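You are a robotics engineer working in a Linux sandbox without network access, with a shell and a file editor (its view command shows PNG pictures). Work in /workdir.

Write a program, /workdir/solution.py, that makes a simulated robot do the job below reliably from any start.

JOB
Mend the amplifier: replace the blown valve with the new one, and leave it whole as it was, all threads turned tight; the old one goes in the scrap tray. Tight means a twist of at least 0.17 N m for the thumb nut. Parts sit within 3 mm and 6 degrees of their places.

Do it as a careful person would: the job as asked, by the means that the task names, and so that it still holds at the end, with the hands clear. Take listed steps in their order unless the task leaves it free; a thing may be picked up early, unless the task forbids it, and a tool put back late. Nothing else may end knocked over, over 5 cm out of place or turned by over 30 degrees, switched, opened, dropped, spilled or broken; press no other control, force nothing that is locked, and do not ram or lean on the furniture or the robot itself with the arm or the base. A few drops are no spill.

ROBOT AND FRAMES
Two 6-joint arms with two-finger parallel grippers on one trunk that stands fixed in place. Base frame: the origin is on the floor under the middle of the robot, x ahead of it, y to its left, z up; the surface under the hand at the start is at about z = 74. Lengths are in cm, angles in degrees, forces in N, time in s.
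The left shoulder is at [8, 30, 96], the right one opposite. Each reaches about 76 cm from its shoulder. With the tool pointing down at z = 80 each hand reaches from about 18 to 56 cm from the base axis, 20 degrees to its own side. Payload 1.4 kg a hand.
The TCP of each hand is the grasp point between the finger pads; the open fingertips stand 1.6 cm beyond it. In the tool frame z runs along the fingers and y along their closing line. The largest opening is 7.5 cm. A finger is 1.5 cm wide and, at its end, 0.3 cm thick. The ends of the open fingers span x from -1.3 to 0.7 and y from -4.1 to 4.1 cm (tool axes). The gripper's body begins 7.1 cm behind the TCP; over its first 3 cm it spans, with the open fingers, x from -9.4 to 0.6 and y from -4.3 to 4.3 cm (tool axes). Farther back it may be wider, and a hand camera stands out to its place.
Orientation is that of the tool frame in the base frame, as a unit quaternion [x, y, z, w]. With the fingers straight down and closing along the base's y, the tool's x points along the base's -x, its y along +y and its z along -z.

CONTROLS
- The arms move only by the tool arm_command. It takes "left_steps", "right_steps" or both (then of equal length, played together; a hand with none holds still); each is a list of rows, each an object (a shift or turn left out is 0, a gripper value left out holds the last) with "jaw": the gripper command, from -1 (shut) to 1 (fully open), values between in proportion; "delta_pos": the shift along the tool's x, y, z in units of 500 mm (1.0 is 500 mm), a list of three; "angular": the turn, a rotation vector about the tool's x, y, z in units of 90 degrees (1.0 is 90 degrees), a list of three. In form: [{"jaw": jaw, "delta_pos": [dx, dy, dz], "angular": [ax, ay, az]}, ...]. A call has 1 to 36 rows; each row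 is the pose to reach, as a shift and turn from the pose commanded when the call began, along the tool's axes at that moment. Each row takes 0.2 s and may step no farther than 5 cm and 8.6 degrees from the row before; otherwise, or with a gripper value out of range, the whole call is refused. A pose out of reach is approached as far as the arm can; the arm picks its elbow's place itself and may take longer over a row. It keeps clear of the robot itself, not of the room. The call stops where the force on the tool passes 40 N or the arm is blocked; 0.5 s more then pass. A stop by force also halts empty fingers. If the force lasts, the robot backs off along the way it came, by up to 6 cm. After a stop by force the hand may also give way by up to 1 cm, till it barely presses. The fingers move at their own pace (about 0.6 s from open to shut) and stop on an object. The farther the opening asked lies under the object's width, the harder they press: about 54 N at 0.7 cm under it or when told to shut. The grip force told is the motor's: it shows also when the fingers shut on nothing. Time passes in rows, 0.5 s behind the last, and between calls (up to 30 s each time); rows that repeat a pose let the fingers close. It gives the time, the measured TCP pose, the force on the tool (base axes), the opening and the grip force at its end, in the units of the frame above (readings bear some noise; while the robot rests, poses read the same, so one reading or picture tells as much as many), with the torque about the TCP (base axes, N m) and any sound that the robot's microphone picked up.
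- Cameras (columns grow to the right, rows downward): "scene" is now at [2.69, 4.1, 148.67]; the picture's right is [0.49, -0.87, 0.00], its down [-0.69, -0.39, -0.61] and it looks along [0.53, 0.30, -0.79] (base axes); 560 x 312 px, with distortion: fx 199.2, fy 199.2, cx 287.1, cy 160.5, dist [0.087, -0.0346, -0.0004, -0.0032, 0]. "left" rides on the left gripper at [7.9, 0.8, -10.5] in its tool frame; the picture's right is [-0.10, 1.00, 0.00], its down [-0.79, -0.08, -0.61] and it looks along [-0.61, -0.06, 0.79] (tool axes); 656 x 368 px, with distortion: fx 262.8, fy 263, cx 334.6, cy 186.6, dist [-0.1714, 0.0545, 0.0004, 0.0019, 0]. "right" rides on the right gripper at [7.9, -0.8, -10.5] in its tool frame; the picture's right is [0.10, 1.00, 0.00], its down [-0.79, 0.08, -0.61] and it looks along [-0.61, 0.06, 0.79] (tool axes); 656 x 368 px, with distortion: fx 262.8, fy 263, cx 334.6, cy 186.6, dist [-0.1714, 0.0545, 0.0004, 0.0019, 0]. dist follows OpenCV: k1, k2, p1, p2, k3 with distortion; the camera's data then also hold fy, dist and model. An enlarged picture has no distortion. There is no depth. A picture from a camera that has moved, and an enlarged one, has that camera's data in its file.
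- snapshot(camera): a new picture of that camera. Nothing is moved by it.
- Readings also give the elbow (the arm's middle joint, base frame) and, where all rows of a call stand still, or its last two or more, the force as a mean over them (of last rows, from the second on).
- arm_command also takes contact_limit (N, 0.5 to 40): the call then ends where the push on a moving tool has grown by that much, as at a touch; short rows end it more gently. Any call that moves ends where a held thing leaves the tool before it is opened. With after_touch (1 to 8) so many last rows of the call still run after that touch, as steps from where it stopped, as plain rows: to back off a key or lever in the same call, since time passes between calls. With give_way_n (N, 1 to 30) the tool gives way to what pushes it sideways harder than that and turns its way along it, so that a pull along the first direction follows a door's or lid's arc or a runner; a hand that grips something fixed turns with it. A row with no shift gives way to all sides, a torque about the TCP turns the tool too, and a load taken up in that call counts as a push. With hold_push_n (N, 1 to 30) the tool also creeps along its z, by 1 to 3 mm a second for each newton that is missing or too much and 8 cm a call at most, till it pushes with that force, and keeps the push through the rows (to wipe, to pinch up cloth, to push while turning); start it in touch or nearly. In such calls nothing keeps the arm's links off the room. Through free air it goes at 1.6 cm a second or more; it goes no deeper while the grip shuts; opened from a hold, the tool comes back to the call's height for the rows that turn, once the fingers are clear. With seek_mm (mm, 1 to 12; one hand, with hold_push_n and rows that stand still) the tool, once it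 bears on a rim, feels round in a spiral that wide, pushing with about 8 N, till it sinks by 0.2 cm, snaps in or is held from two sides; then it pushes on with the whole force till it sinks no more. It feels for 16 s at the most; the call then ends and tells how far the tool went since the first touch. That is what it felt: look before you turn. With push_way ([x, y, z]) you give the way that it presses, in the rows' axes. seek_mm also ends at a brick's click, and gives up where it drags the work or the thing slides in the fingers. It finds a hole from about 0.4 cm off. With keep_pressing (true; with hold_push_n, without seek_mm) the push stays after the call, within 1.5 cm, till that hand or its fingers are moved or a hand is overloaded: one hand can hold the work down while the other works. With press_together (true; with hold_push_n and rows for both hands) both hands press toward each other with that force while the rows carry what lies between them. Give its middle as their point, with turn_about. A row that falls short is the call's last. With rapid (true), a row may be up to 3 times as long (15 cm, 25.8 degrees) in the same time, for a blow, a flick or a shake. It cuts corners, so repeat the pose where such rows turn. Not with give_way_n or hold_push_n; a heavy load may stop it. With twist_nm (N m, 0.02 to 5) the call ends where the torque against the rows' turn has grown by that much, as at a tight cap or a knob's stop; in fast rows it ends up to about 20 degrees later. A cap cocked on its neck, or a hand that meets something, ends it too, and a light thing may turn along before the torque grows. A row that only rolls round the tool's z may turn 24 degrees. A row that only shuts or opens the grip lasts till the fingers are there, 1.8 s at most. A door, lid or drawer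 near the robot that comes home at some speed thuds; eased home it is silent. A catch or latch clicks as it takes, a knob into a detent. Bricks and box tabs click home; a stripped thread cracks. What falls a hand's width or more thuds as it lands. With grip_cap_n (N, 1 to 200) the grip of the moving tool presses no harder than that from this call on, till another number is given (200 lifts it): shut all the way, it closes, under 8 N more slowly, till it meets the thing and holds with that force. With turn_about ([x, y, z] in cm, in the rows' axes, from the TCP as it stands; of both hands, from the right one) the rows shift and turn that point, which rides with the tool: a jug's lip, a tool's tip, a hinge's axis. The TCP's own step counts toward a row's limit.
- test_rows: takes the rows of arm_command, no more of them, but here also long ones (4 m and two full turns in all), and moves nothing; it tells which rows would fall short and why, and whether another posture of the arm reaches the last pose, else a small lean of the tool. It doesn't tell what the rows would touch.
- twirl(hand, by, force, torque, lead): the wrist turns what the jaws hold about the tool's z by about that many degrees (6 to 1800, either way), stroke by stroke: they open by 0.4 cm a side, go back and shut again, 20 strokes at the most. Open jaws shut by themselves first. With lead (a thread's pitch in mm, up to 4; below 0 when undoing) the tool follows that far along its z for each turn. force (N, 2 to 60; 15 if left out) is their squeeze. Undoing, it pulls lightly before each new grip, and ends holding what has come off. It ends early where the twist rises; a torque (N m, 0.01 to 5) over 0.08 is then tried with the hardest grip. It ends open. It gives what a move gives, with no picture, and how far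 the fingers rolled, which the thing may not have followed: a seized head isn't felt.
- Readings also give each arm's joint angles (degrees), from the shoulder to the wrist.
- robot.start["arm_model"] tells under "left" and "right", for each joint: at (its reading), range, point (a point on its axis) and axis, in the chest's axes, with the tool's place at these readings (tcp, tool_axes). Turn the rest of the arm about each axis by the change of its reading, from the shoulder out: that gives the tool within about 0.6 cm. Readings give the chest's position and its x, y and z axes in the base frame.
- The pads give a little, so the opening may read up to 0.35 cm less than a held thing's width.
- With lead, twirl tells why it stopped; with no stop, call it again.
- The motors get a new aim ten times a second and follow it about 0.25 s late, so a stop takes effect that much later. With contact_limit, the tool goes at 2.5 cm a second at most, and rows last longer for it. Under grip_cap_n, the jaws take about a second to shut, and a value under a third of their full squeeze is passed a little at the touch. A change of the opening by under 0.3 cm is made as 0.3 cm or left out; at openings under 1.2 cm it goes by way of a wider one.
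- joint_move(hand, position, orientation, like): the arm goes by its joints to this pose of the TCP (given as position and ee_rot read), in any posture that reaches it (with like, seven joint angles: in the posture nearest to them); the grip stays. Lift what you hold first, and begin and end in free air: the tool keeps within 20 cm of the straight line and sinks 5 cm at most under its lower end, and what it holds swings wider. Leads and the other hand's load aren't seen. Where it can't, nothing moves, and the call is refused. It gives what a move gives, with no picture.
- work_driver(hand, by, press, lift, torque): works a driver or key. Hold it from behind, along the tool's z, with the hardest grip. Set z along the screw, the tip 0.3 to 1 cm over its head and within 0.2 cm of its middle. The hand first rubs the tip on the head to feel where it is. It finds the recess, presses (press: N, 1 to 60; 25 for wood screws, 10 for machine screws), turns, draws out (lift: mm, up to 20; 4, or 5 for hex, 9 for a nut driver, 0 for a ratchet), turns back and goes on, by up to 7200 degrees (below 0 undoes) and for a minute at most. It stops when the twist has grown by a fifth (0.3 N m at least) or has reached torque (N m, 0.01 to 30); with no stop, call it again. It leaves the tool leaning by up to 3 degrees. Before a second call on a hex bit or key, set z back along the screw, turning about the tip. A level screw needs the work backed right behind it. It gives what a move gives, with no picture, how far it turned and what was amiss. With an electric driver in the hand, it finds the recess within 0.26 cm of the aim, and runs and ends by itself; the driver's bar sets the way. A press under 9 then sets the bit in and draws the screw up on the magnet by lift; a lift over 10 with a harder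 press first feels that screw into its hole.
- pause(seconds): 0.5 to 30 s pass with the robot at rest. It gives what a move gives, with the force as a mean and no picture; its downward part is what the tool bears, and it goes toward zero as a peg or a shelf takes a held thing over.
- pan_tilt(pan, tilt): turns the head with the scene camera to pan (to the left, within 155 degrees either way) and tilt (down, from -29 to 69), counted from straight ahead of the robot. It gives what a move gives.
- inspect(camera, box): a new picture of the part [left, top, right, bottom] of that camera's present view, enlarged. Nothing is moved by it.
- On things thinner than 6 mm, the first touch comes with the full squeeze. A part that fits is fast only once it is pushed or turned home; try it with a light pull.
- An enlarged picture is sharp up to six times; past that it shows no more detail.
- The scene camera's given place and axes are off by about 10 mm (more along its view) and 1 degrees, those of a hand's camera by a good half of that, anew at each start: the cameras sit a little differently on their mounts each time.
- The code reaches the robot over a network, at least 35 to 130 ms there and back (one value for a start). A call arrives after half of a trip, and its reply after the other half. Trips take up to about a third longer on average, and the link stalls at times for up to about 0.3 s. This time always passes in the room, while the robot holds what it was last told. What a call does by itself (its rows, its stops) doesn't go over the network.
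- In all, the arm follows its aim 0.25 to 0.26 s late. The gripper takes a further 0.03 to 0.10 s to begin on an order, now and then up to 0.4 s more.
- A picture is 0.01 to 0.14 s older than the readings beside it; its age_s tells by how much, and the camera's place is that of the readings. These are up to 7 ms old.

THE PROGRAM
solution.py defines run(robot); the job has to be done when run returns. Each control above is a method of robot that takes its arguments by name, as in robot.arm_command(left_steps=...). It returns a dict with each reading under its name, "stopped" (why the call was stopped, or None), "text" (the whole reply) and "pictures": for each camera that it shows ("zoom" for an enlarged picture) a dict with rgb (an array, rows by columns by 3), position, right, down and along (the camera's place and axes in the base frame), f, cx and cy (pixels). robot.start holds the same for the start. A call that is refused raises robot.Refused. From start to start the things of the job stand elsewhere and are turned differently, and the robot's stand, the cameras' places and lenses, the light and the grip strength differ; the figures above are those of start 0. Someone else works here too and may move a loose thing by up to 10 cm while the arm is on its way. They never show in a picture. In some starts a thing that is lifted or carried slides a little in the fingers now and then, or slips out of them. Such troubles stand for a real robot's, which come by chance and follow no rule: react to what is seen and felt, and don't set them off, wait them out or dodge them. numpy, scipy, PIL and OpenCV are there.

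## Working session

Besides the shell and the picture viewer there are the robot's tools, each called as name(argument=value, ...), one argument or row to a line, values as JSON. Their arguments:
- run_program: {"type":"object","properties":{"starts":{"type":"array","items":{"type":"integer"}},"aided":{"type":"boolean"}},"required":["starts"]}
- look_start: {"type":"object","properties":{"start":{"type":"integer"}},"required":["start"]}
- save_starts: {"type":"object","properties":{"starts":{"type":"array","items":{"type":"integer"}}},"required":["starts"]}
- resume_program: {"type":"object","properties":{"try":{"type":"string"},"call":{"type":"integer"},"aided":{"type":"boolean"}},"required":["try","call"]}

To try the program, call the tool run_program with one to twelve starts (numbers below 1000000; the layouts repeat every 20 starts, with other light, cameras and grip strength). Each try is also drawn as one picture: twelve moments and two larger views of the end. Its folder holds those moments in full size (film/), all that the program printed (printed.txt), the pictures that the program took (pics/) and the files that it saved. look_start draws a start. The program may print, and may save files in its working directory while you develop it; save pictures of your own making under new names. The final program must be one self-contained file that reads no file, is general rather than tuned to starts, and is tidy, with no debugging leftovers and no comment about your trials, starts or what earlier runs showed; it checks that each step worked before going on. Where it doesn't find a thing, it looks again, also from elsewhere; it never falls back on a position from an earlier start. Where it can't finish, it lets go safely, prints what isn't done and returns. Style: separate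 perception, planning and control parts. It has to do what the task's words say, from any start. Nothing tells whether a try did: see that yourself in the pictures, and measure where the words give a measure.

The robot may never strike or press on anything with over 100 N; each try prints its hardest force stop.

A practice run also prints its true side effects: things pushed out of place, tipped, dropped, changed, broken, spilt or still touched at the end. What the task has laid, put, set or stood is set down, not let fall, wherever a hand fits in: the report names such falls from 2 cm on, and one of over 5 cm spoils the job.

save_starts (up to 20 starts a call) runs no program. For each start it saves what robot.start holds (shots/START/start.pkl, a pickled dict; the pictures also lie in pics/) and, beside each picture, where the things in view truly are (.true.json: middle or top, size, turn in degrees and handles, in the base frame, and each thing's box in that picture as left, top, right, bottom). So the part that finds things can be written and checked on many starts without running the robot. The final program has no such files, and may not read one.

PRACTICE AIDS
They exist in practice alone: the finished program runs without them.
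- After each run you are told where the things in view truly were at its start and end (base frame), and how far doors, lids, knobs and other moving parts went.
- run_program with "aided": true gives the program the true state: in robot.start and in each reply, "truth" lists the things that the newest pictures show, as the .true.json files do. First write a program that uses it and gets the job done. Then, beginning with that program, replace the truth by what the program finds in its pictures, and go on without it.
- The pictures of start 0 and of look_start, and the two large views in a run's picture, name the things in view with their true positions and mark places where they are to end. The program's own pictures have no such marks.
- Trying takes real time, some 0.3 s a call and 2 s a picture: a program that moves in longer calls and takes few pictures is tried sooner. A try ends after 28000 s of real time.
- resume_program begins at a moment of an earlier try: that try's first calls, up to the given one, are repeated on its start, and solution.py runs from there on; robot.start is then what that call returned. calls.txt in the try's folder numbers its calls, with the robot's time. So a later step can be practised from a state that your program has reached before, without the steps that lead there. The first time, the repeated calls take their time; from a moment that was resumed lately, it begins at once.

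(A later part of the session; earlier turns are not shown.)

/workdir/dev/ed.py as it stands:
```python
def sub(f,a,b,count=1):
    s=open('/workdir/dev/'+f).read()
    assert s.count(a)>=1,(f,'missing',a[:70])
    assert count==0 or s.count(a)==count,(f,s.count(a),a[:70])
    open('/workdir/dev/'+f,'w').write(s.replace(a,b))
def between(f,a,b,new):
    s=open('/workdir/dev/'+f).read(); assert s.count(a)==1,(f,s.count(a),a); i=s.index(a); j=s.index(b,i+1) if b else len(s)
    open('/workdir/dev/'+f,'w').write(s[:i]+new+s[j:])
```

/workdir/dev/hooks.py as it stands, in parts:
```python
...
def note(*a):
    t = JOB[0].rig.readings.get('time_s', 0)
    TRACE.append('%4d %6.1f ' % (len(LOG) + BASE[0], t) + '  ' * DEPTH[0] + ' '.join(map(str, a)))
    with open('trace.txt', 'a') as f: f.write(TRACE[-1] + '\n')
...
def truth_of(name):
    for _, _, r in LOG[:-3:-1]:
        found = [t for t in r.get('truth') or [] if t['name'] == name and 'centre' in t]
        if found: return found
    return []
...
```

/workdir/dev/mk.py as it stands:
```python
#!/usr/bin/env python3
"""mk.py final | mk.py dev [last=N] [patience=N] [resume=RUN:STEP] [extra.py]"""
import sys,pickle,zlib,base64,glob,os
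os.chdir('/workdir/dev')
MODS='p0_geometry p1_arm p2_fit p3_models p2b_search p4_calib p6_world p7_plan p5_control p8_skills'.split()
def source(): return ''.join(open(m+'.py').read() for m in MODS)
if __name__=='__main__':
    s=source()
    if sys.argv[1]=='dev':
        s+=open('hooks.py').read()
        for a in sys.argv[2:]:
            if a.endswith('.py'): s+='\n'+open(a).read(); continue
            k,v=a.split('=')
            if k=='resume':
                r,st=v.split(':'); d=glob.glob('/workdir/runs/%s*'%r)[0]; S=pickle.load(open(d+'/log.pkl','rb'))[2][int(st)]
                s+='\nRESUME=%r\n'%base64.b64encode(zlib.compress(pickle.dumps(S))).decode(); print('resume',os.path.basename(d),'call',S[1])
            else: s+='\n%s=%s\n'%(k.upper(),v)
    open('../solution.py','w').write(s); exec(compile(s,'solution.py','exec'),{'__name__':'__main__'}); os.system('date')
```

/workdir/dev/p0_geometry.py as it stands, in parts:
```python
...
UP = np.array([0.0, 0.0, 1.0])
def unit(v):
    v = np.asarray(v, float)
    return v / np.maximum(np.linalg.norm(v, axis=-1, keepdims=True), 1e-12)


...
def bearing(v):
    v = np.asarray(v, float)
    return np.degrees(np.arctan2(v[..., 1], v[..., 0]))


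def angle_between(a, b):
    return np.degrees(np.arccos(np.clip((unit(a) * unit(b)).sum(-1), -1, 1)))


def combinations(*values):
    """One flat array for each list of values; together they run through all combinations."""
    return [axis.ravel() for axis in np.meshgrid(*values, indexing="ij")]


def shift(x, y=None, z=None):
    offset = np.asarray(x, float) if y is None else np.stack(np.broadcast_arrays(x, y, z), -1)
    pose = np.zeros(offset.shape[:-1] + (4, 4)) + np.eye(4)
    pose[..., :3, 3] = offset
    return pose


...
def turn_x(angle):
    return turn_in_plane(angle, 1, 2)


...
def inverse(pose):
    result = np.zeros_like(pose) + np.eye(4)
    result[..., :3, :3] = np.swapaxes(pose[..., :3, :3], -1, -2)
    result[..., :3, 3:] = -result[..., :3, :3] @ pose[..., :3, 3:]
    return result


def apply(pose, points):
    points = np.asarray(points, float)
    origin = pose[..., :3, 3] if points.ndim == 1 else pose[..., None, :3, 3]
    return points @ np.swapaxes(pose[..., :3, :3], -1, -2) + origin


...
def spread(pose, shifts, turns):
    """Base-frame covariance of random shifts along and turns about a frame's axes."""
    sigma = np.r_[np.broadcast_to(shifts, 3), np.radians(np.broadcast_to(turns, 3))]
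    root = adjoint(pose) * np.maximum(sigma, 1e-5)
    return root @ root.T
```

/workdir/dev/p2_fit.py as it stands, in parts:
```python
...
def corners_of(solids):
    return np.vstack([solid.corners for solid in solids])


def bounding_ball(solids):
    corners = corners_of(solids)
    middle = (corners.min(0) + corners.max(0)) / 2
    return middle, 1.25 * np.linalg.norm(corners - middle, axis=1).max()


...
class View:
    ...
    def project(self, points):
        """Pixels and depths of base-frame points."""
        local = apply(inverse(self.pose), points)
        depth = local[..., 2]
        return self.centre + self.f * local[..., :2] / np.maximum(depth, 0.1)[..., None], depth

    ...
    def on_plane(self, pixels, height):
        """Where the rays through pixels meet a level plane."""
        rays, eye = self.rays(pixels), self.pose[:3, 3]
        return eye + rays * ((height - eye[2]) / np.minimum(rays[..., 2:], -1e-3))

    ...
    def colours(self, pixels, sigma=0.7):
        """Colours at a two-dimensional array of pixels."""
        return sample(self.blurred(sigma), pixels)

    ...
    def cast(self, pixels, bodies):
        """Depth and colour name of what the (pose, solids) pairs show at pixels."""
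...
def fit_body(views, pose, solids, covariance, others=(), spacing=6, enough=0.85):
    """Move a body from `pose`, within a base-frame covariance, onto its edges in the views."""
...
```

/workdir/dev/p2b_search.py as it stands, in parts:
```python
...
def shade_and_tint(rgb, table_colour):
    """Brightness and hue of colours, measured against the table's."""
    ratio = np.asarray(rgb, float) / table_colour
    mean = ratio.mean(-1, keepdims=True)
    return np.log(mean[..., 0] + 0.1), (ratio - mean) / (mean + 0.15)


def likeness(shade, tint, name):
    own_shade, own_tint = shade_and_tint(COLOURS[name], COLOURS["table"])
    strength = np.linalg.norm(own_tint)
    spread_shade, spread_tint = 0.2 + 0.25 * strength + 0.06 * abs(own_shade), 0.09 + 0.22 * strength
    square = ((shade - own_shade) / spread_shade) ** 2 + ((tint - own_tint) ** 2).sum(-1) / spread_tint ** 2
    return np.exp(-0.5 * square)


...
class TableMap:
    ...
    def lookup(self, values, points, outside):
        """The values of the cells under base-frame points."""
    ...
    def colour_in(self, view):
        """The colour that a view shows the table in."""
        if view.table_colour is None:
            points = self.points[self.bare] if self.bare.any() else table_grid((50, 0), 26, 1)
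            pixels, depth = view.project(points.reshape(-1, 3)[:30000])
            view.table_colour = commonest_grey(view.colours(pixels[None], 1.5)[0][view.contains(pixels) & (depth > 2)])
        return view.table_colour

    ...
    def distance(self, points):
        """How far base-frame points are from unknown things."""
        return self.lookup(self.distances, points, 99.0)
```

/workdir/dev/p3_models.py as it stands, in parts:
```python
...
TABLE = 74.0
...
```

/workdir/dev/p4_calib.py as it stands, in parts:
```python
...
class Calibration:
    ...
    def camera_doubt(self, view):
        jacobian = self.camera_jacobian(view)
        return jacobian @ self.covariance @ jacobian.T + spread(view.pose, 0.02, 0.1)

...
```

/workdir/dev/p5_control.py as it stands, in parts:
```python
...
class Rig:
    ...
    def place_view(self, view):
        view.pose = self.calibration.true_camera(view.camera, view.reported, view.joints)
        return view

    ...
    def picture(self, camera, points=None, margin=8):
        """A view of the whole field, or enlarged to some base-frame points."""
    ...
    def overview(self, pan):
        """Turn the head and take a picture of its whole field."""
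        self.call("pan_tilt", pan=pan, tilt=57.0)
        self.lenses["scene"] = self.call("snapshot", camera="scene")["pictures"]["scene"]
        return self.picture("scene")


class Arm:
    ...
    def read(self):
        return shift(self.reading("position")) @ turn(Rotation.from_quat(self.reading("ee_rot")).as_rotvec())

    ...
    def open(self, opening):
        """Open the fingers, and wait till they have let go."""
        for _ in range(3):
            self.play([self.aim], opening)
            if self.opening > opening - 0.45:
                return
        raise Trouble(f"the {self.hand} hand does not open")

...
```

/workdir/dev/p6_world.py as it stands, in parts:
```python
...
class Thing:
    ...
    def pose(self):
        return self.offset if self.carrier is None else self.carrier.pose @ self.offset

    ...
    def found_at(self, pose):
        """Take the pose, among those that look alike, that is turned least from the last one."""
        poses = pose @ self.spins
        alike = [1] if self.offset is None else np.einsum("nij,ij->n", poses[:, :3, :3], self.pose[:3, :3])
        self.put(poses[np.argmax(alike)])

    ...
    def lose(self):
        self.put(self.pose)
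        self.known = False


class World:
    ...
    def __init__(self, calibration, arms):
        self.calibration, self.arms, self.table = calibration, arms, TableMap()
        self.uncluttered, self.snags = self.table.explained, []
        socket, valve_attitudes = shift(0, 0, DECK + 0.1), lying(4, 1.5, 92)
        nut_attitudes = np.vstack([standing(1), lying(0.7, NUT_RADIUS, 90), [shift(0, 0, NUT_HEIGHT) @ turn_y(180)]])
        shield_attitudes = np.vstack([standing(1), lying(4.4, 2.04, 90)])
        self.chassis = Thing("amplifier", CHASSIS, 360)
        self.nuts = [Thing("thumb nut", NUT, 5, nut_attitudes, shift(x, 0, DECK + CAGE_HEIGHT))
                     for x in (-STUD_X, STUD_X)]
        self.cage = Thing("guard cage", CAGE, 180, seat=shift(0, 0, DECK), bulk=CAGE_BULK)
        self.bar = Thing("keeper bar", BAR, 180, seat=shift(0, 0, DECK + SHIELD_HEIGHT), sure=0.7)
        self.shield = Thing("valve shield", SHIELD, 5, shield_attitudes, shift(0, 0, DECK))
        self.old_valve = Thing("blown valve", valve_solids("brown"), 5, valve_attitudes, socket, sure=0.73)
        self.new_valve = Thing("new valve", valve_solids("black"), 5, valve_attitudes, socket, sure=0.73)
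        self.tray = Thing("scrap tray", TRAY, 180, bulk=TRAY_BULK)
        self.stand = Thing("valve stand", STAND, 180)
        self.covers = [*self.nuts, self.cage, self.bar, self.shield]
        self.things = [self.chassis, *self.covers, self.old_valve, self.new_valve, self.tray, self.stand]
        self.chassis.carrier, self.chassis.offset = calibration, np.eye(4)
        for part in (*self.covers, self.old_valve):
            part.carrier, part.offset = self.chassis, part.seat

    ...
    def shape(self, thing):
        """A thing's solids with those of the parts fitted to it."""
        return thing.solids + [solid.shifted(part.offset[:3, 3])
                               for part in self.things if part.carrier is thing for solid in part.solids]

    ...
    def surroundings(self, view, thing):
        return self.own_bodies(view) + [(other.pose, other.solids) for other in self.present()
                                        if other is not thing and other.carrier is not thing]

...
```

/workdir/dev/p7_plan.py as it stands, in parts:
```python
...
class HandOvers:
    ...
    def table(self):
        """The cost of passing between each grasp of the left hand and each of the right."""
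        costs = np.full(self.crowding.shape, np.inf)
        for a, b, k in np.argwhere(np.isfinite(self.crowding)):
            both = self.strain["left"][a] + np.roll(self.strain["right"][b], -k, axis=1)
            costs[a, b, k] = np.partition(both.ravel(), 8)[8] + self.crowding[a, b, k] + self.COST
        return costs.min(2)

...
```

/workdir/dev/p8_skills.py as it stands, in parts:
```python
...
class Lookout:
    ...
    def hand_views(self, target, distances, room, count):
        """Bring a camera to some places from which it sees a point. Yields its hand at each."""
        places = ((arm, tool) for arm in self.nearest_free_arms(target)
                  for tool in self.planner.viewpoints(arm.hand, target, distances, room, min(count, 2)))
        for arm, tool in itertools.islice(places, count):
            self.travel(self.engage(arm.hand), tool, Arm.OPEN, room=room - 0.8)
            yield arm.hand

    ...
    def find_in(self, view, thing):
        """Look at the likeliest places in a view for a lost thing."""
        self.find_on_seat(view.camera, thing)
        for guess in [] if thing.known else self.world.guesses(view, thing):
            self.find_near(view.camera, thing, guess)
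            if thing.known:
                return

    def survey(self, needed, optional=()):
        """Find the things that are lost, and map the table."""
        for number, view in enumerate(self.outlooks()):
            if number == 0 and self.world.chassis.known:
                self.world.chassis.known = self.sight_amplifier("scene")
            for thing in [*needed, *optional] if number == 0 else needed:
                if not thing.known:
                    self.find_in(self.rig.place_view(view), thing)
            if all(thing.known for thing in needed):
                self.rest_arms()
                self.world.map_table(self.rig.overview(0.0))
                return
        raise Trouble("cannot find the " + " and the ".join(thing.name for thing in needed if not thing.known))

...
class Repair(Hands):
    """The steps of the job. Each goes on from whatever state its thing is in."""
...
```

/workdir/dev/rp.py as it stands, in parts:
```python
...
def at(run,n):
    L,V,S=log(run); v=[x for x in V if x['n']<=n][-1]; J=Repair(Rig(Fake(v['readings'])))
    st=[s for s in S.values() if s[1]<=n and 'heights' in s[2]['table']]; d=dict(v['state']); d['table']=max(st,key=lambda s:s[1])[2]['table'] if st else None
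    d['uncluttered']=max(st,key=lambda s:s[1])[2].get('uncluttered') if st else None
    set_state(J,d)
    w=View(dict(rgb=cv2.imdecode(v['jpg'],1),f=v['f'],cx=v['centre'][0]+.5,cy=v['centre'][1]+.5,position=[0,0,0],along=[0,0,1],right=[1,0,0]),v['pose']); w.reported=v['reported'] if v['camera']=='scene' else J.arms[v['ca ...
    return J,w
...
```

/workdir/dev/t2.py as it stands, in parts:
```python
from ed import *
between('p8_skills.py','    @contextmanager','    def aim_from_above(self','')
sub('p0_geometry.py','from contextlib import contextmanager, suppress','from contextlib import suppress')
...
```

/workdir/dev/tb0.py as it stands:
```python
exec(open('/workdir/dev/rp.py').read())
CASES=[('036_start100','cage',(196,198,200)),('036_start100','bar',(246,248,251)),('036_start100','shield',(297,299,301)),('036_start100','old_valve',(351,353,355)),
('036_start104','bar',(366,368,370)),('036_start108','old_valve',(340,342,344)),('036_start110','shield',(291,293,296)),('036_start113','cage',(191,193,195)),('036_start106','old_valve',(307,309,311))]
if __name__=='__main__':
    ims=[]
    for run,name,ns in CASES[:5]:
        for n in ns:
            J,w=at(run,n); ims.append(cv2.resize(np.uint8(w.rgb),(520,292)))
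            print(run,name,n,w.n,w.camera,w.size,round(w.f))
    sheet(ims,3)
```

```bash
cd /workdir/dev; mkdir -p old/1640; cp p*.py hooks.py old/1640/; python3 - <<'E'
from ed import *
new='''

# =============================================================================
# Perception: finding a fallen thing at any attitude, from several views
# =============================================================================

def skin(solids, count):
    """Points on the outside of a body, their normals scaled by the share that they stand for, and their colours."""
    random, found = np.random.default_rng(0), []
    hulls = [(ConvexHull(solid.corners), solid) for solid in solids if np.ptp(solid.corners, axis=0).min() > 0.1]
    total = sum(hull.area for hull, _ in hulls)
    for hull, solid in hulls:
        triangles, number = hull.points[hull.simplices], int(np.ceil(count * hull.area / total))
        areas = np.linalg.norm(np.cross(triangles[:, 1] - triangles[:, 0], triangles[:, 2] - triangles[:, 0]), axis=1)
        chosen = np.searchsorted(np.cumsum(areas) / areas.sum(), (np.arange(number) + 0.5) / number)
        points = np.einsum("nk,nkc->nc", random.dirichlet((1, 1, 1), number), triangles[chosen])
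        normals = hull.equations[chosen, :3]
        bare = np.min([other.distance(points + 0.15 * normals) for other in solids], axis=0) > 0
        found.append((points[bare], normals[bare] * hull.area / total / number, [solid.colour] * bare.sum()))
    return [np.concatenate(column) for column in zip(*found)]


class Clues:
    """How much better a body's colours explain each spot of a view than the table and the other bodies do."""

    STEP = 2

    def __init__(self, view, table, uncluttered, solids, others):
        self.view, self.others = view, others
        self.points, self.normals, names = skin(solids, 160)
        kinds, self.kind = np.unique(names, return_inverse=True)
        pixels = np.dstack(np.meshgrid(*(np.arange(0, size, self.STEP) for size in view.size)))
        depth, known = (values.reshape(pixels.shape[:2]) for values in view.cast(pixels.reshape(-1, 2), others))
        shade, tint = shade_and_tint(view.colours(pixels, 1.2), table.colour_in(view))
        alike = {name: np.maximum(likeness(shade, tint, name), likeness(shade + 0.4, tint, name))
                 for name in {*kinds, *known.ravel()}}
        usual = sum(ndimage.maximum_filter(known == name, 3) * alike[name] for name in alike).clip(0.3, 1)
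        familiar = np.isfinite(depth) | table.lookup(uncluttered, view.on_plane(pixels, TABLE), False)
        gains = [np.minimum(alike[name] - usual, np.where(familiar, 1, 0.1)) for name in kinds]
        self.exact = self.gains = np.pad(gains, ((0, 0), (1, 1), (1, 1)))
        self.depth = np.pad(depth, 1)

    def widen(self, point, reach):
        """Let a spot count as good if there is a good one within so many cm at the depth of a point."""
        width = 1 + 2 * round(reach * self.view.f / self.STEP / np.linalg.norm(point - self.view.pose[:3, 3]))
        self.gains = ndimage.uniform_filter(ndimage.maximum_filter(self.exact, (1, width, width)), (1, width, width))

    def score(self, poses):
        points = apply(poses, self.points)
        pixels, depth = self.view.project(points)
        column, row = np.clip(np.rint(pixels / self.STEP).astype(int) + 1, 0, np.array(self.depth.shape[::-1]) - 1).T
        facing = np.maximum(unit(apply(inverse(poses), self.view.pose[:3, 3])) @ self.normals.T, 0)
        seen = (depth < self.depth[row.T, column.T] + 0.5) & (depth > 2)
        gains = np.where(points[..., 2] < TABLE - 0.5, -1, seen * self.gains[self.kind, row.T, column.T])
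        return (facing * gains).sum(1)


def joint_score(clues, poses):
    scores = np.array([clue.score(poses) for clue in clues])
    return scores.mean(0) + scores.min(0)


def jitter(random, count, shifts, turns):
    """Random poses, with shifts within these bounds and turns of about so many radians."""
    poses = shift(random.uniform(-1, 1, (count, 3)) * shifts)
    poses[:, :3, :3] = Rotation.from_rotvec(turns * random.standard_normal((count, 3))).as_matrix()
    return poses


def search_freely(clues, solids, centre, radius, count):
    """Some different poses that fit the clues well, for a body that has fallen within `radius` of `centre`."""
    random, (middle, extent) = np.random.default_rng(0), bounding_ball(solids)
    centre = np.r_[centre[:2], TABLE + 10]
    poses = shift(centre) @ jitter(random, 8000, (radius, radius, 9), 9) @ shift(-middle)
    for step in (4, 2.5, 1.5, 0.8, 0.4):
        for clue in clues:
            clue.widen(centre, 0.3 * max(step, 1))
        scores = joint_score(clues, poses)
        for _ in range(16):
            sizes = step * random.uniform(0.2, 1, (len(poses), 1))
            trials = poses @ shift(middle) @ jitter(random, len(poses), sizes, sizes / extent) @ shift(-middle)
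            trial_scores = joint_score(clues, trials)
            better = trial_scores > scores
            poses[better], scores[better] = trials[better], trial_scores[better]
            best = np.argsort(-scores)[:max(600, int(0.93 * len(poses)))]
            poses, scores = poses[best], scores[best]
    found, corners = [], apply(poses, corners_of(solids))
    for index in range(len(poses)):
        if len(found) < count and all(cdist(corners[index], corners[other]).min(1).max() > 1.2 for other in found):
            found.append(index)
    return poses[found]
'''
s=open('p2b_search.py').read().rstrip('\n')+'\n'+new
open('p2b_search.py','w').write(s)
s=open('p6_world.py').read().rstrip('\n')+'''

    def clues(self, view, thing):
        uncluttered = self.uncluttered & (self.table.inland > 0)
        return Clues(view, self.table, uncluttered, thing.solids, self.surroundings(view, thing))

    def recognise_fallen(self, clues, thing):
        """The fit, at any attitude, of a thing that several views show near where it was lost, if they do."""
        def refit(clue, pose, distance, angle):
            doubt = self.calibration.camera_doubt(clue.view) + spread(shift(thing.middle(pose)), distance, angle)
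            return fit_body([clue.view], pose, thing.solids, doubt, clue.others, spacing=5)

        def merit(fits):
            return sum(fit.amount * fit.support ** 2 for fit in fits)

        def best_fit(pose):
            return max((refit(clue, pose, 0.7, 9) for clue in clues), key=lambda fit: merit([fit]))

        fits = [best_fit(pose) for pose in search_freely(clues, thing.solids, thing.middle(), 22, 14)]
        middle = bounding_ball(thing.solids)[0]
        over = shift(middle) @ turn_x(180) @ shift(-middle)
        poses = [best_fit(fit.pose @ twist).pose for fit in sorted(fits, key=lambda fit: -merit([fit]))[:3]
                 for twist in (np.eye(4), over)]
        fits = max(([refit(clue, pose, 0.3, 3) for clue in clues] for pose in poses), key=merit, default=[])
        fits = [fit for fit in fits if fit.support > thing.sure + 0.05 and fit.amount > 25]
        return fits[-1] if len(fits) > 1 else None
'''
open('p6_world.py','w').write(s)
E
cat > tb5.py <<'E'
exec(open('/workdir/dev/tb0.py').read().split("if __name__")[0])
NAMES={'cage':'guard cage','bar':'keeper bar','shield':'valve shield','old_valve':'blown valve'}
sel=[int(a) for a in sys.argv[1:]] or range(len(CASES))
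for run,name,ns in [CASES[i] for i in sel]:
    t0=time.time(); clues=[]
    for n in ns:
        J,w=at(run,n); W=J.world; thing=getattr(W,name); thing.known=False
        clues.append(W.clues(w,thing))
    f=W.recognise_fallen(clues,thing)
    tr=[t for t in w.truth if t['name']==NAMES[name]][0]
    print(run,name,'t %.1f'%(time.time()-t0),tr['centre'],tr['tilt'],'|',None if f is None else '%.2f %.0f %s %.0f'%(f.support,f.amount,thing.middle(f.pose),angle_between(f.pose[:3,2],UP)),flush=True)
E
(OMP_NUM_THREADS=1 python3 tb5.py 0 1 2 3 4 > o3.txt 2>&1 & OMP_NUM_THREADS=1 python3 tb5.py 5 6 7 8 > o6.txt 2>&1; wait); cat o3.txt o6.txt
```

```text
036_start100 cage t 56.3 [46.4, 24.7, 88.1] 79 | 0.82 237 [45.59 25.14 87.94] 79
036_start100 bar t 10.4 [48.4, 16.1, 84.3] 10 | 0.91 63 [47.36 16.57 85.43] 10
036_start100 shield t 8.0 [46.4, 19.8, 88.8] 23 | 0.97 69 [45.75 20.   88.6 ] 23
036_start100 old_valve t 11.2 [37.9, 14.1, 77.6] 34 | None
036_start104 bar t 10.3 [31.7, -19.0, 79.4] 12 | 0.96 50 [ 31.6  -18.54  79.09] 13
036_start108 old_valve t 9.8 [48.0, 27.1, 81.8] 109 | 0.93 40 [48.88 27.53 81.54] 108
036_start110 shield t 9.3 [36.0, -38.2, 78.8] 30 | 1.00 56 [ 35.39 -38.52  78.44] 30
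036_start113 cage t 56.4 [37.4, 23.5, 90.1] 59 | 0.87 262 [38.48 23.41 90.03] 59
036_start106 old_valve t 13.4 [48.4, 1.4, 75.6] 92 | 0.87 26 [48.17  0.35 76.68] 87
```

```bash
cd /workdir/dev; python3 - <<'E'
from ed import *
f='p8_skills.py'
sub(f,'''    def survey(self, needed, optional=()):''','''    def find_fallen(self, thing):
        """Look from several sides for a thing that may lean on something near where it was lost."""
        target = np.r_[thing.middle()[:2], TABLE + 6]
        self.rig.overview(float(np.clip(bearing(target), -30, 30)))
        around = target + np.column_stack(combinations((-18, 18), (-18, 18), (-6, 12)))
        clues = [self.world.clues(self.rig.picture("scene", around), thing)]
        clues += [self.world.clues(self.rig.picture(hand), thing) for hand in self.hand_views(target, (33, 39, 45), 6, 2)]
        fit = self.world.recognise_fallen(clues, thing)
        if fit:
            thing.found_at(fit.pose)

    def survey(self, needed, optional=()):''')
sub(f,'''                    self.find_in(self.rig.place_view(view), thing)
''','''                    self.find_in(self.rig.place_view(view), thing)
                if not thing.known and number == 2 and thing in self.world.large_parts and thing.offset is not None:
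                    self.find_fallen(thing)
''')
f='p6_world.py'
sub(f,'''        self.covers = [*self.nuts, self.cage, self.bar, self.shield]
''','''        self.covers = [*self.nuts, self.cage, self.bar, self.shield]
        self.large_parts = [self.cage, self.bar, self.shield, self.old_valve, self.new_valve]
''')
E
cat x_fall.py; cat hooks.py | head -80; sed -n 275,362p p7_plan.py
```

```text
# experiment: open the hand once at a random moment while each big part is carried, then photograph it
_PLAY = Arm.play; FALL = dict(rows=None, done=set(), rng=None)
def _play(self, aims, opening=None, **k):
    W = JOB[0].world; thing = W.load(self)
    if FALL['rng'] is None and thing: FALL['rng'] = np.random.default_rng(int(W.chassis.pose[0, 3] * 1000))
    key = (thing.name if thing else None, bool(W.new_valve.carrier is W.chassis))
    if thing is None or thing in W.nuts or key in FALL['done'] or key[0] not in FALL_PARTS or opening is not None: return _PLAY(self, aims, opening, **k)
    if FALL['rows'] is None: FALL['rows'] = int(FALL['rng'].integers(4, 12 + thing.handling.lift * 0.8 + 10))
    if FALL['rows'] >= len(aims): FALL['rows'] -= len(aims); return _PLAY(self, aims, opening, **k)
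    n = FALL['rows']; FALL['rows'] = None; FALL['done'].add(key)
    if n: _PLAY(self, aims[:n], None, **k)
    note('== DROP', versus(thing))
    _PLAY(self, [self.aim] * 2, min(7.5, self.opening + 1.0)); self.rig.call('pause', seconds=2); _PLAY(self, [self.aim], 0)
    thing.lose()
    J = JOB[0]
    if PHOTO:
        J.back_off(); J.rig.overview(0.0); ts = truth_of(thing.name); note('== LIES', ts)
        if ts:
            c = np.array(ts[0]['centre']); J.rig.picture('scene', c + np.array([[-12, -12, -5], [12, 12, 8], [-12, 12, 8], [12, -12, -5]]))
            for hand in J.hand_views(c, (25, 31, 38), 4.5, 2): J.rig.picture(hand); note('== LIES', truth_of(thing.name))
    raise Trouble('dropped')
Arm.play = _play
FALL_PARTS = ('guard cage', 'keeper bar', 'valve shield', 'blown valve'); PHOTO = True
_attempt = Repair.attempt
def _att(self, step):
    step.vital = False
    ok = _attempt(self, step); note('== RESULT', step.label, ok)
    if not ok and step.thing is not None and self.world.fitted(step.thing): raise Enough()
    return ok
Repair.attempt = _att
_outlooks = Repair.outlooks
Repair.outlooks = lambda self: itertools.islice(_outlooks(self), 3)
Repair.stand_up = lambda self, part: None


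# ---- development hooks ----
import base64, pickle, sys, time, traceback, zlib
np.set_printoptions(precision=2, suppress=True, linewidth=190)
LOG, VIEWS, DEPTH, JOB = [], [], [0], []
TRACE = []
def note(*a):
    t = JOB[0].rig.readings.get('time_s', 0)
    TRACE.append('%4d %6.1f ' % (len(LOG) + BASE[0], t) + '  ' * DEPTH[0] + ' '.join(map(str, a)))
    with open('trace.txt', 'a') as f: f.write(TRACE[-1] + '\n')
BASE = [0]
_call = Rig.call
def _logged(self, name, **k):
    r = _call(self, name, **k)
    LOG.append((name, k, {a: b for a, b in r.items() if a != 'pictures'}))
    if r.get('stopped'): note('!! stopped:', r['stopped'])
    if 'out of reach' in r.get('text', ''): note('!! OUT OF REACH', [l for l in r['text'].split('\n') if 'out of reach' in l][0][50:200])
    if r.get('heard'): note('heard', r['heard'])
    return r
Rig.call = _logged
_pic = Rig.picture
def _logpic(self, camera, *a, **k):
    v = _pic(self, camera, *a, **k); v.n = len(LOG) + BASE[0]
    W = JOB[0].world
    VIEWS.append(dict(n=v.n, jpg=cv2.imencode('.png', v.rgb.astype(np.uint8))[1], f=v.f, centre=v.centre, pose=v.pose.copy(), reported=v.reported, camera=camera, joints=v.joints,
        tools={h: a.pose for h, a in self.arms.items()}, openings={h: a.opening for h, a in self.arms.items()}, amp=self.calibration.amplifier, mount=dict(self.calibration.mount),
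        truth=LOG[-1][2].get('truth'), state=get_state(JOB[0], False), readings={a: b for a, b in self.readings.items() if a not in ('pictures', 'truth', 'text', 'arm_model')}))
    return v
Rig.picture = _logpic
def tw(T):
    t = to_twist(T); return np.r_[t[:3], np.degrees(t[3:])]
def truth_of(name):
    for _, _, r in LOG[:-3:-1]:
        found = [t for t in r.get('truth') or [] if t['name'] == name and 'centre' in t]
        if found: return found
    return []
MID = {'thumb nut': 0.65, 'guard cage': 6.3, 'keeper bar': 0.4, 'valve shield': 4.4, 'blown valve': 4.0, 'new valve': 4.0, 'scrap tray': 1.5, 'valve stand': 0.9}
def versus(thing):
    if thing is None or thing.name not in MID or thing.offset is None or (thing.carrier is not None and not JOB[0].world.chassis.known): return ''
    mine = apply(thing.pose, (0, 0, MID[thing.name])); ts = truth_of(thing.name)
    if not ts: return '%s at %s' % (thing.name, mine)
    t = min(ts, key=lambda t: np.linalg.norm(mine - t['centre']))
    return '%s at %s err %s tilt %.1f/%s' % (thing.name, mine, mine - t['centre'], angle_between(thing.pose[:3, 2], UP), t.get('tilt'))
def brief(x):
    if isinstance(x, Thing): return x.name
    if isinstance(x, Arm): return x.hand
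    if isinstance(x, Hold): return '%s%d' % (x.hand[0], x.grasp)
    if isinstance(x, Transfer): return '>'.join(map(brief, x.holds)) + ' cost %.1f' % x.cost
    if isinstance(x, Rescue): return '%s cost %.0f open %.1f pinch %s tilt %.0f' % (x.hand, x.cost, x.opening, apply(x.grasp, PINCH), angle_between(x.tool[:3, 2], -UP))
    if isinstance(x, Fit): return 'fit %.2f/%.0f' % (x.support, x.amount)
    if isinstance(x, View): return 'view%d' % x.n
    if isinstance(x, np.ndarray) and x.shape == (4, 4): return '@%s' % np.round(x[:3, 3], 1)
    if isinstance(x, (tuple, list)): return '(' + ','.join(map(brief, x[:4])) + ')'
    if isinstance(x, (float, np.floating)): return '%.2f' % x
    if isinstance(x, (int, str, bool, np.integer, np.bool_, type(None), np.ndarray)): return str(x)
    return '.'
def traced(cls, name, enter=True, check=False):
    if not hasattr(cls, name): return
    f = getattr(cls, name)
    def g(self, *a, **k):
        head = name + '(' + ', '.join(map(brief, a)) + ')'; t0 = time.process_time()
        if enter: note(head)
        DEPTH[0] += 1
        try: r = f(self, *a, **k)
        finally: DEPTH[0] -= 1
        thing = next((x for x in a if isinstance(x, Thing)), None); cpu = time.process_time() - t0
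        if not enter or check: note('  ->' if enter else head + ' ->', brief(r) if r is not None or not check else '', versus(thing) if check else '', 'cpu %.1f' % cpu if cpu > 1.5 and not enter else '')
        return r
    setattr(cls, name, g)
for n in 'wake prepare take_off stand_up scrap fit_part fit_nut finish recover back_off give_up calibrate survey unscrew bring hand_over press_home check_seated screw_down'.split(): traced(Repair, n)
for n in 'grasp lift set_down mate rescue roll_nearer'.split(): traced(Repair, n, True, True)
for n in 'sight sight_load release find_on_seat find_in find_near look_closely seems_moved'.split(): traced(Repair, n, False, True)
for n in 'travel'.split(): traced(Repair, n, False)
_learn = Calibration.learn
def _learned(self, view, fit):
    note('learn', view.camera, brief(fit), 'surprise %.1f' % self.surprise(view, fit)[2]); _learn(self, view, fit)
Calibration.learn = _learned
for n in 'observe_amplifier relearn_arm fit_fingers fit_resting fit_gripped fit_seated tray_is_filled'.split(): traced(World, n, False)
for n in 'transfer strokes pressing allot_spots rescue'.split(): traced(Planner, n, False)
        rows = hand_balls(self.handling.opening - 0.5)
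        rooms = []
        for back_a, back_b in ((0, 0), (2.5, 0), (0, 2.5)):
            a = apply(first @ shift(0, 0, -back_a), rows[:, :3])
            b = apply(seconds @ shift(0, 0, -back_b), rows[:, :3])
            gaps = cdist(b.reshape(-1, 3), a).reshape(len(b), len(a), len(a)) - rows[:, 3] - rows[:, 3:]
            rooms.append(gaps.min((1, 2)))
        return np.min(rooms, axis=0)

    def table(self):
        """The cost of passing between each grasp of the left hand and each of the right."""
        costs = np.full(self.crowding.shape, np.inf)
        for a, b, k in np.argwhere(np.isfinite(self.crowding)):
            both = self.strain["left"][a] + np.roll(self.strain["right"][b], -k, axis=1)
            costs[a, b, k] = np.partition(both.ravel(), 8)[8] + self.crowding[a, b, k] + self.COST
        return costs.min(2)

    def choices(self, giver, taker, in_hand):
        """The giver's poses and the taker's turns about the valve, the best first."""
        costs = self.strain_of(giver.hand, self.poses @ inverse(in_hand))[..., None] + np.stack(
            [np.roll(self.strain[taker.hand][taker.grasp], -k, axis=1) + self.crowding[giver.grasp, taker.grasp, k]
             for k in range(len(self.SPINS))], -1)
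        costs += 0.1 * (self.poses[..., 2, 3, None] - 100)
        for index in np.argsort(costs, axis=None)[:min(300, np.isfinite(costs).sum())]:
            middle, spin, k = np.unravel_index(index, costs.shape)
            yield self.poses[middle, spin], turn_z(self.SPINS[k])


# =============================================================================
# Planning: shifting a thing that lies badly
# =============================================================================

@dataclass
class Rescue:
    """A way to take a thing just as it lies. `grasp` holds once the fingers have squared it."""

    cost: float
    hand: str
    grasp: np.ndarray
    tool: np.ndarray
    opening: float


@dataclass
class Rake:
    """Shut fingers laid over a lying valve. It is to roll against the level direction `out`."""

    hand: str
    tool: np.ndarray
    out: np.ndarray


class Rescuer:
    """Finds how to take a thing that no usual grasp suits, and where to leave it handier."""

    TILTS = np.arange(-35, 76, 5)

    def __init__(self, world, thing, without=()):
        self.world, self.thing, self.handling, self.lift = world, thing, thing.handling, clearing(world, thing)
        self.spaces = {hand: Space(world, hand, [thing, *without]) for hand in HANDS}

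    def endings(self, grasps):
        """The thing on the table for each grasp and tilt of the tool, and how far from upright that is."""
        poses = tool_pose((0, 0, 0), 0, self.TILTS) @ inverse(grasps)[:, None]
        poses = raised(poses, TABLE + 0.3 - apply(poses, corners_of(self.thing.solids))[..., 2].min(-1))
        off = np.abs(angle_between(poses[..., :3, 2], UP)[..., None] - self.thing.slopes)
        costs = np.where(off < 16, (off / 6) ** 2 + self.thing.slopes / 2, np.inf).min(-1)
        return poses, np.where(sunk(poses @ grasps[:, None], hand_balls(self.handling.opening)) < 0, costs, np.inf)

    def pinches(self, hand, skew):
        """The best few rescues by a hand whose fingers are turned by `skew` against the thing."""
        grasps, space, opening = self.handling.rescues, self.spaces[hand], self.handling.opening + 0.04 * abs(skew)
        square = self.thing.pose @ grasps
        points = square[..., :3, :3] @ PINCH + square[..., :3, 3]
        tools = shift(points) @ turn_z(skew) @ shift(-points) @ square
        rises, slants = np.maximum(sunk(tools, hand_balls(opening)) + 0.05, 0), np.abs(tools[..., 2, 1])
        shallow = np.arange(len(grasps)) >= len(grasps) / 2
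        costs = (self.endings(grasps[:, 0])[1].min(1) + 2 * shallow)[:, None] + (skew / 7) ** 2
        costs = costs + 12 * slants ** 2 + 15 * rises
        usable = np.isfinite(costs) & (slants < 0.6) & (rises < 0.55)
        square, tools = (raised(poses[usable], rises[usable]) for poses in (square, tools))
        costs = costs[usable] + strain(space.margin(tools, self.lift)) + space.wariness(tools)
        best = np.argsort(costs)[:min(600, np.isfinite(costs).sum())]
        if not len(best):
            return []
        costs = costs[best] + crowding(space.room_to_work(tools[best], opening, self.lift))
        return [Rescue(costs[i], hand, inverse(self.thing.pose) @ square[best[i]], tools[best[i]], opening)
                for i in np.argsort(costs)[:5] if np.isfinite(costs[i])]
```

```bash
cd /workdir/dev; python3 - <<'E'
s=open('x_fall.py').read()
s=s[:s.index("FALL_PARTS = ")]+'''FALL_PARTS = ('guard cage', 'keeper bar', 'valve shield', 'blown valve'); PHOTO = False
_attempt = Repair.attempt
def _att(self, step):
    ok = _attempt(self, step); note('== RESULT', step.label, ok)
    return ok
Repair.attempt = _att
_outlooks = Repair.outlooks
Repair.outlooks = lambda self: itertools.islice(_outlooks(self), 5)
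'''
s=s.replace("    thing.lose()\n","    thing.lose(); note('== LIES', truth_of(thing.name))\n")
open('x_fall.py','w').write(s)
s=open('hooks.py').read()
s=s.replace("find_in find_near look_closely","find_in find_near find_fallen look_closely")
open('hooks.py','w').write(s)
E
sed -n 80,140p hooks.py; ./mk.py dev patience=12 last=6 x_fall.py
```

```text
for n in 'transfer strokes pressing allot_spots rescue'.split(): traced(Planner, n, False)
for n in 'is_tight comes_off'.split(): traced(Wrench, n, False)
traced(HoleSearch, 'missed', False)
def _fitting(name):
    f = getattr(Fitting, name)
    def g(self, *a):
        f(self, *a); note(name, brief(a), '->', np.r_[self.place()[0], self.place()[1]], 'F', self.arm.reading('contact_force'), [(t['centre'], t['tilt']) for t in truth_of(self.part.name) if np.linalg.norm(self.part.middle() - t['centre']) < 4])
    setattr(Fitting, name, g)
for n in ('wiggle', 'lower'): _fitting(n)
_rc = Repair.raise_clear
def _raised(self, arm, thing, tool, height):
    lags = []; move = arm.move
    def m(pose, **k): move(pose, **k); lags.append(pose[2, 3] - arm.pose[2, 3])
    arm.move = m
    try: _rc(self, arm, thing, tool, height)
    finally: del arm.move; note('raise_clear', thing.name, height, 'lags', np.array(lags))
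Repair.raise_clear = _raised
_close = Arm.close
def _closed(self, force):
    _close(self, force); note('close', force, 'width %.2f grip %.1f' % (self.opening, self.reading('gripper_force')))
Arm.close = _closed
_push = Arm.push
def _pushed(self, pose, point, force):
    _push(self, pose, point, force); note('push', force, 'moved', tw(inverse(pose) @ self.pose)[3:], self.pose[:3, 3] - pose[:3, 3], 'F', self.reading('contact_force'))
Arm.push = _pushed
_stroke = Wrench.stroke
def _stroked(self, *a, **k):
    e = apply(self.arm.pose, PINCH) - apply(self.tool(), PINCH)
    r = _stroke(self, *a, **k); note('stroke', brief(a), 'off', e, 'w %.2f tz %.2f' % (self.arm.opening, self.arm.reading('torque')[2]), [(t['centre'][2], t['yaw'], t['tilt']) for t in truth_of('thumb nut') if np.linalg.norm(self.nut.middle() - t['centre']) < 3], 'h %.2f' % self.height); return r
Wrench.stroke = _stroked
_bias = Repair.learn_bias
def _biased(self, arm, part):
    _bias(self, arm, part); note('bias', tw(part.bias), versus(part))
Repair.learn_bias = _biased
_init = Trouble.__init__
def _troubled(self, *a):
    _init(self, *a); note('!! TROUBLE', *a)
Trouble.__init__ = _troubled
def everything(W): return [W.chassis, *W.covers, W.old_valve, W.new_valve, W.tray, W.stand]
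def get_state(J, table=True):
    W, g = J.world, J.rig; T = everything(W)
    def who(c): return c.hand if isinstance(c, Arm) else 'chassis' if c is W.chassis else None if c is None else 'cal'
    import copy
    return dict(cal=copy.deepcopy(g.calibration.__dict__), aims={h: (a.aim, a.droop) for h, a in g.arms.items()},
        things=[({k: v for k, v in t.__dict__.items() if k in ('known', 'offset', 'grasp', 'bias')}, who(t.carrier), t in W.things) for t in T],
        cage=int(W.cage.handling is CAGE_HANDLINGS[1]), uncluttered=W.uncluttered.copy() if table else None, spots={T.index(t): p for t, p in J.planner.spots.items()}, holds={T.index(t): (h.hand, int(h.grasp)) for t, h in J.holds.items()},
        table={k: getattr(W.table, k).astype(np.uint8) for k in ('bare', 'beyond', 'tops', 'bound', 'heights', 'inland') if hasattr(W.table, k)} if table else None,
        lenses={k: {a: (b if a != 'rgb' else b.shape) for a, b in v.items()} for k, v in g.lenses.items()})
def set_state(J, d):
    W, g = J.world, J.rig; T = everything(W); g.calibration.__dict__.update(d['cal'])
    for h, a in g.arms.items(): a.aim, a.droop = d['aims'][h]
    for t, (v, c, present) in zip(T, d['things']):
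        t.__dict__.update(v); t.carrier = {'chassis': W.chassis, 'cal': g.calibration, None: None, **g.arms}[c]
    W.things = [t for t, x in zip(T, d['things']) if x[2]]
    J.planner.spots = {T[i]: p for i, p in d['spots'].items()}; J.holds = {T[i]: Hold(*h) for i, h in d['holds'].items()}
    g.lenses = {k: {a: (b if a != 'rgb' else np.zeros(b, np.uint8)) for a, b in v.items()} for k, v in d['lenses'].items()}
    W.cage.handling = CAGE_HANDLINGS[d.get('cage', 0)]
    if d.get('uncluttered') is not None: W.uncluttered = d['uncluttered']
    if d['table']:
        for k, v in d['table'].items(): setattr(W.table, k, v.astype(bool if k in ('bare', 'beyond') else float))
        if 'heights' in d['table']:
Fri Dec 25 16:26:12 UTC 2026
```

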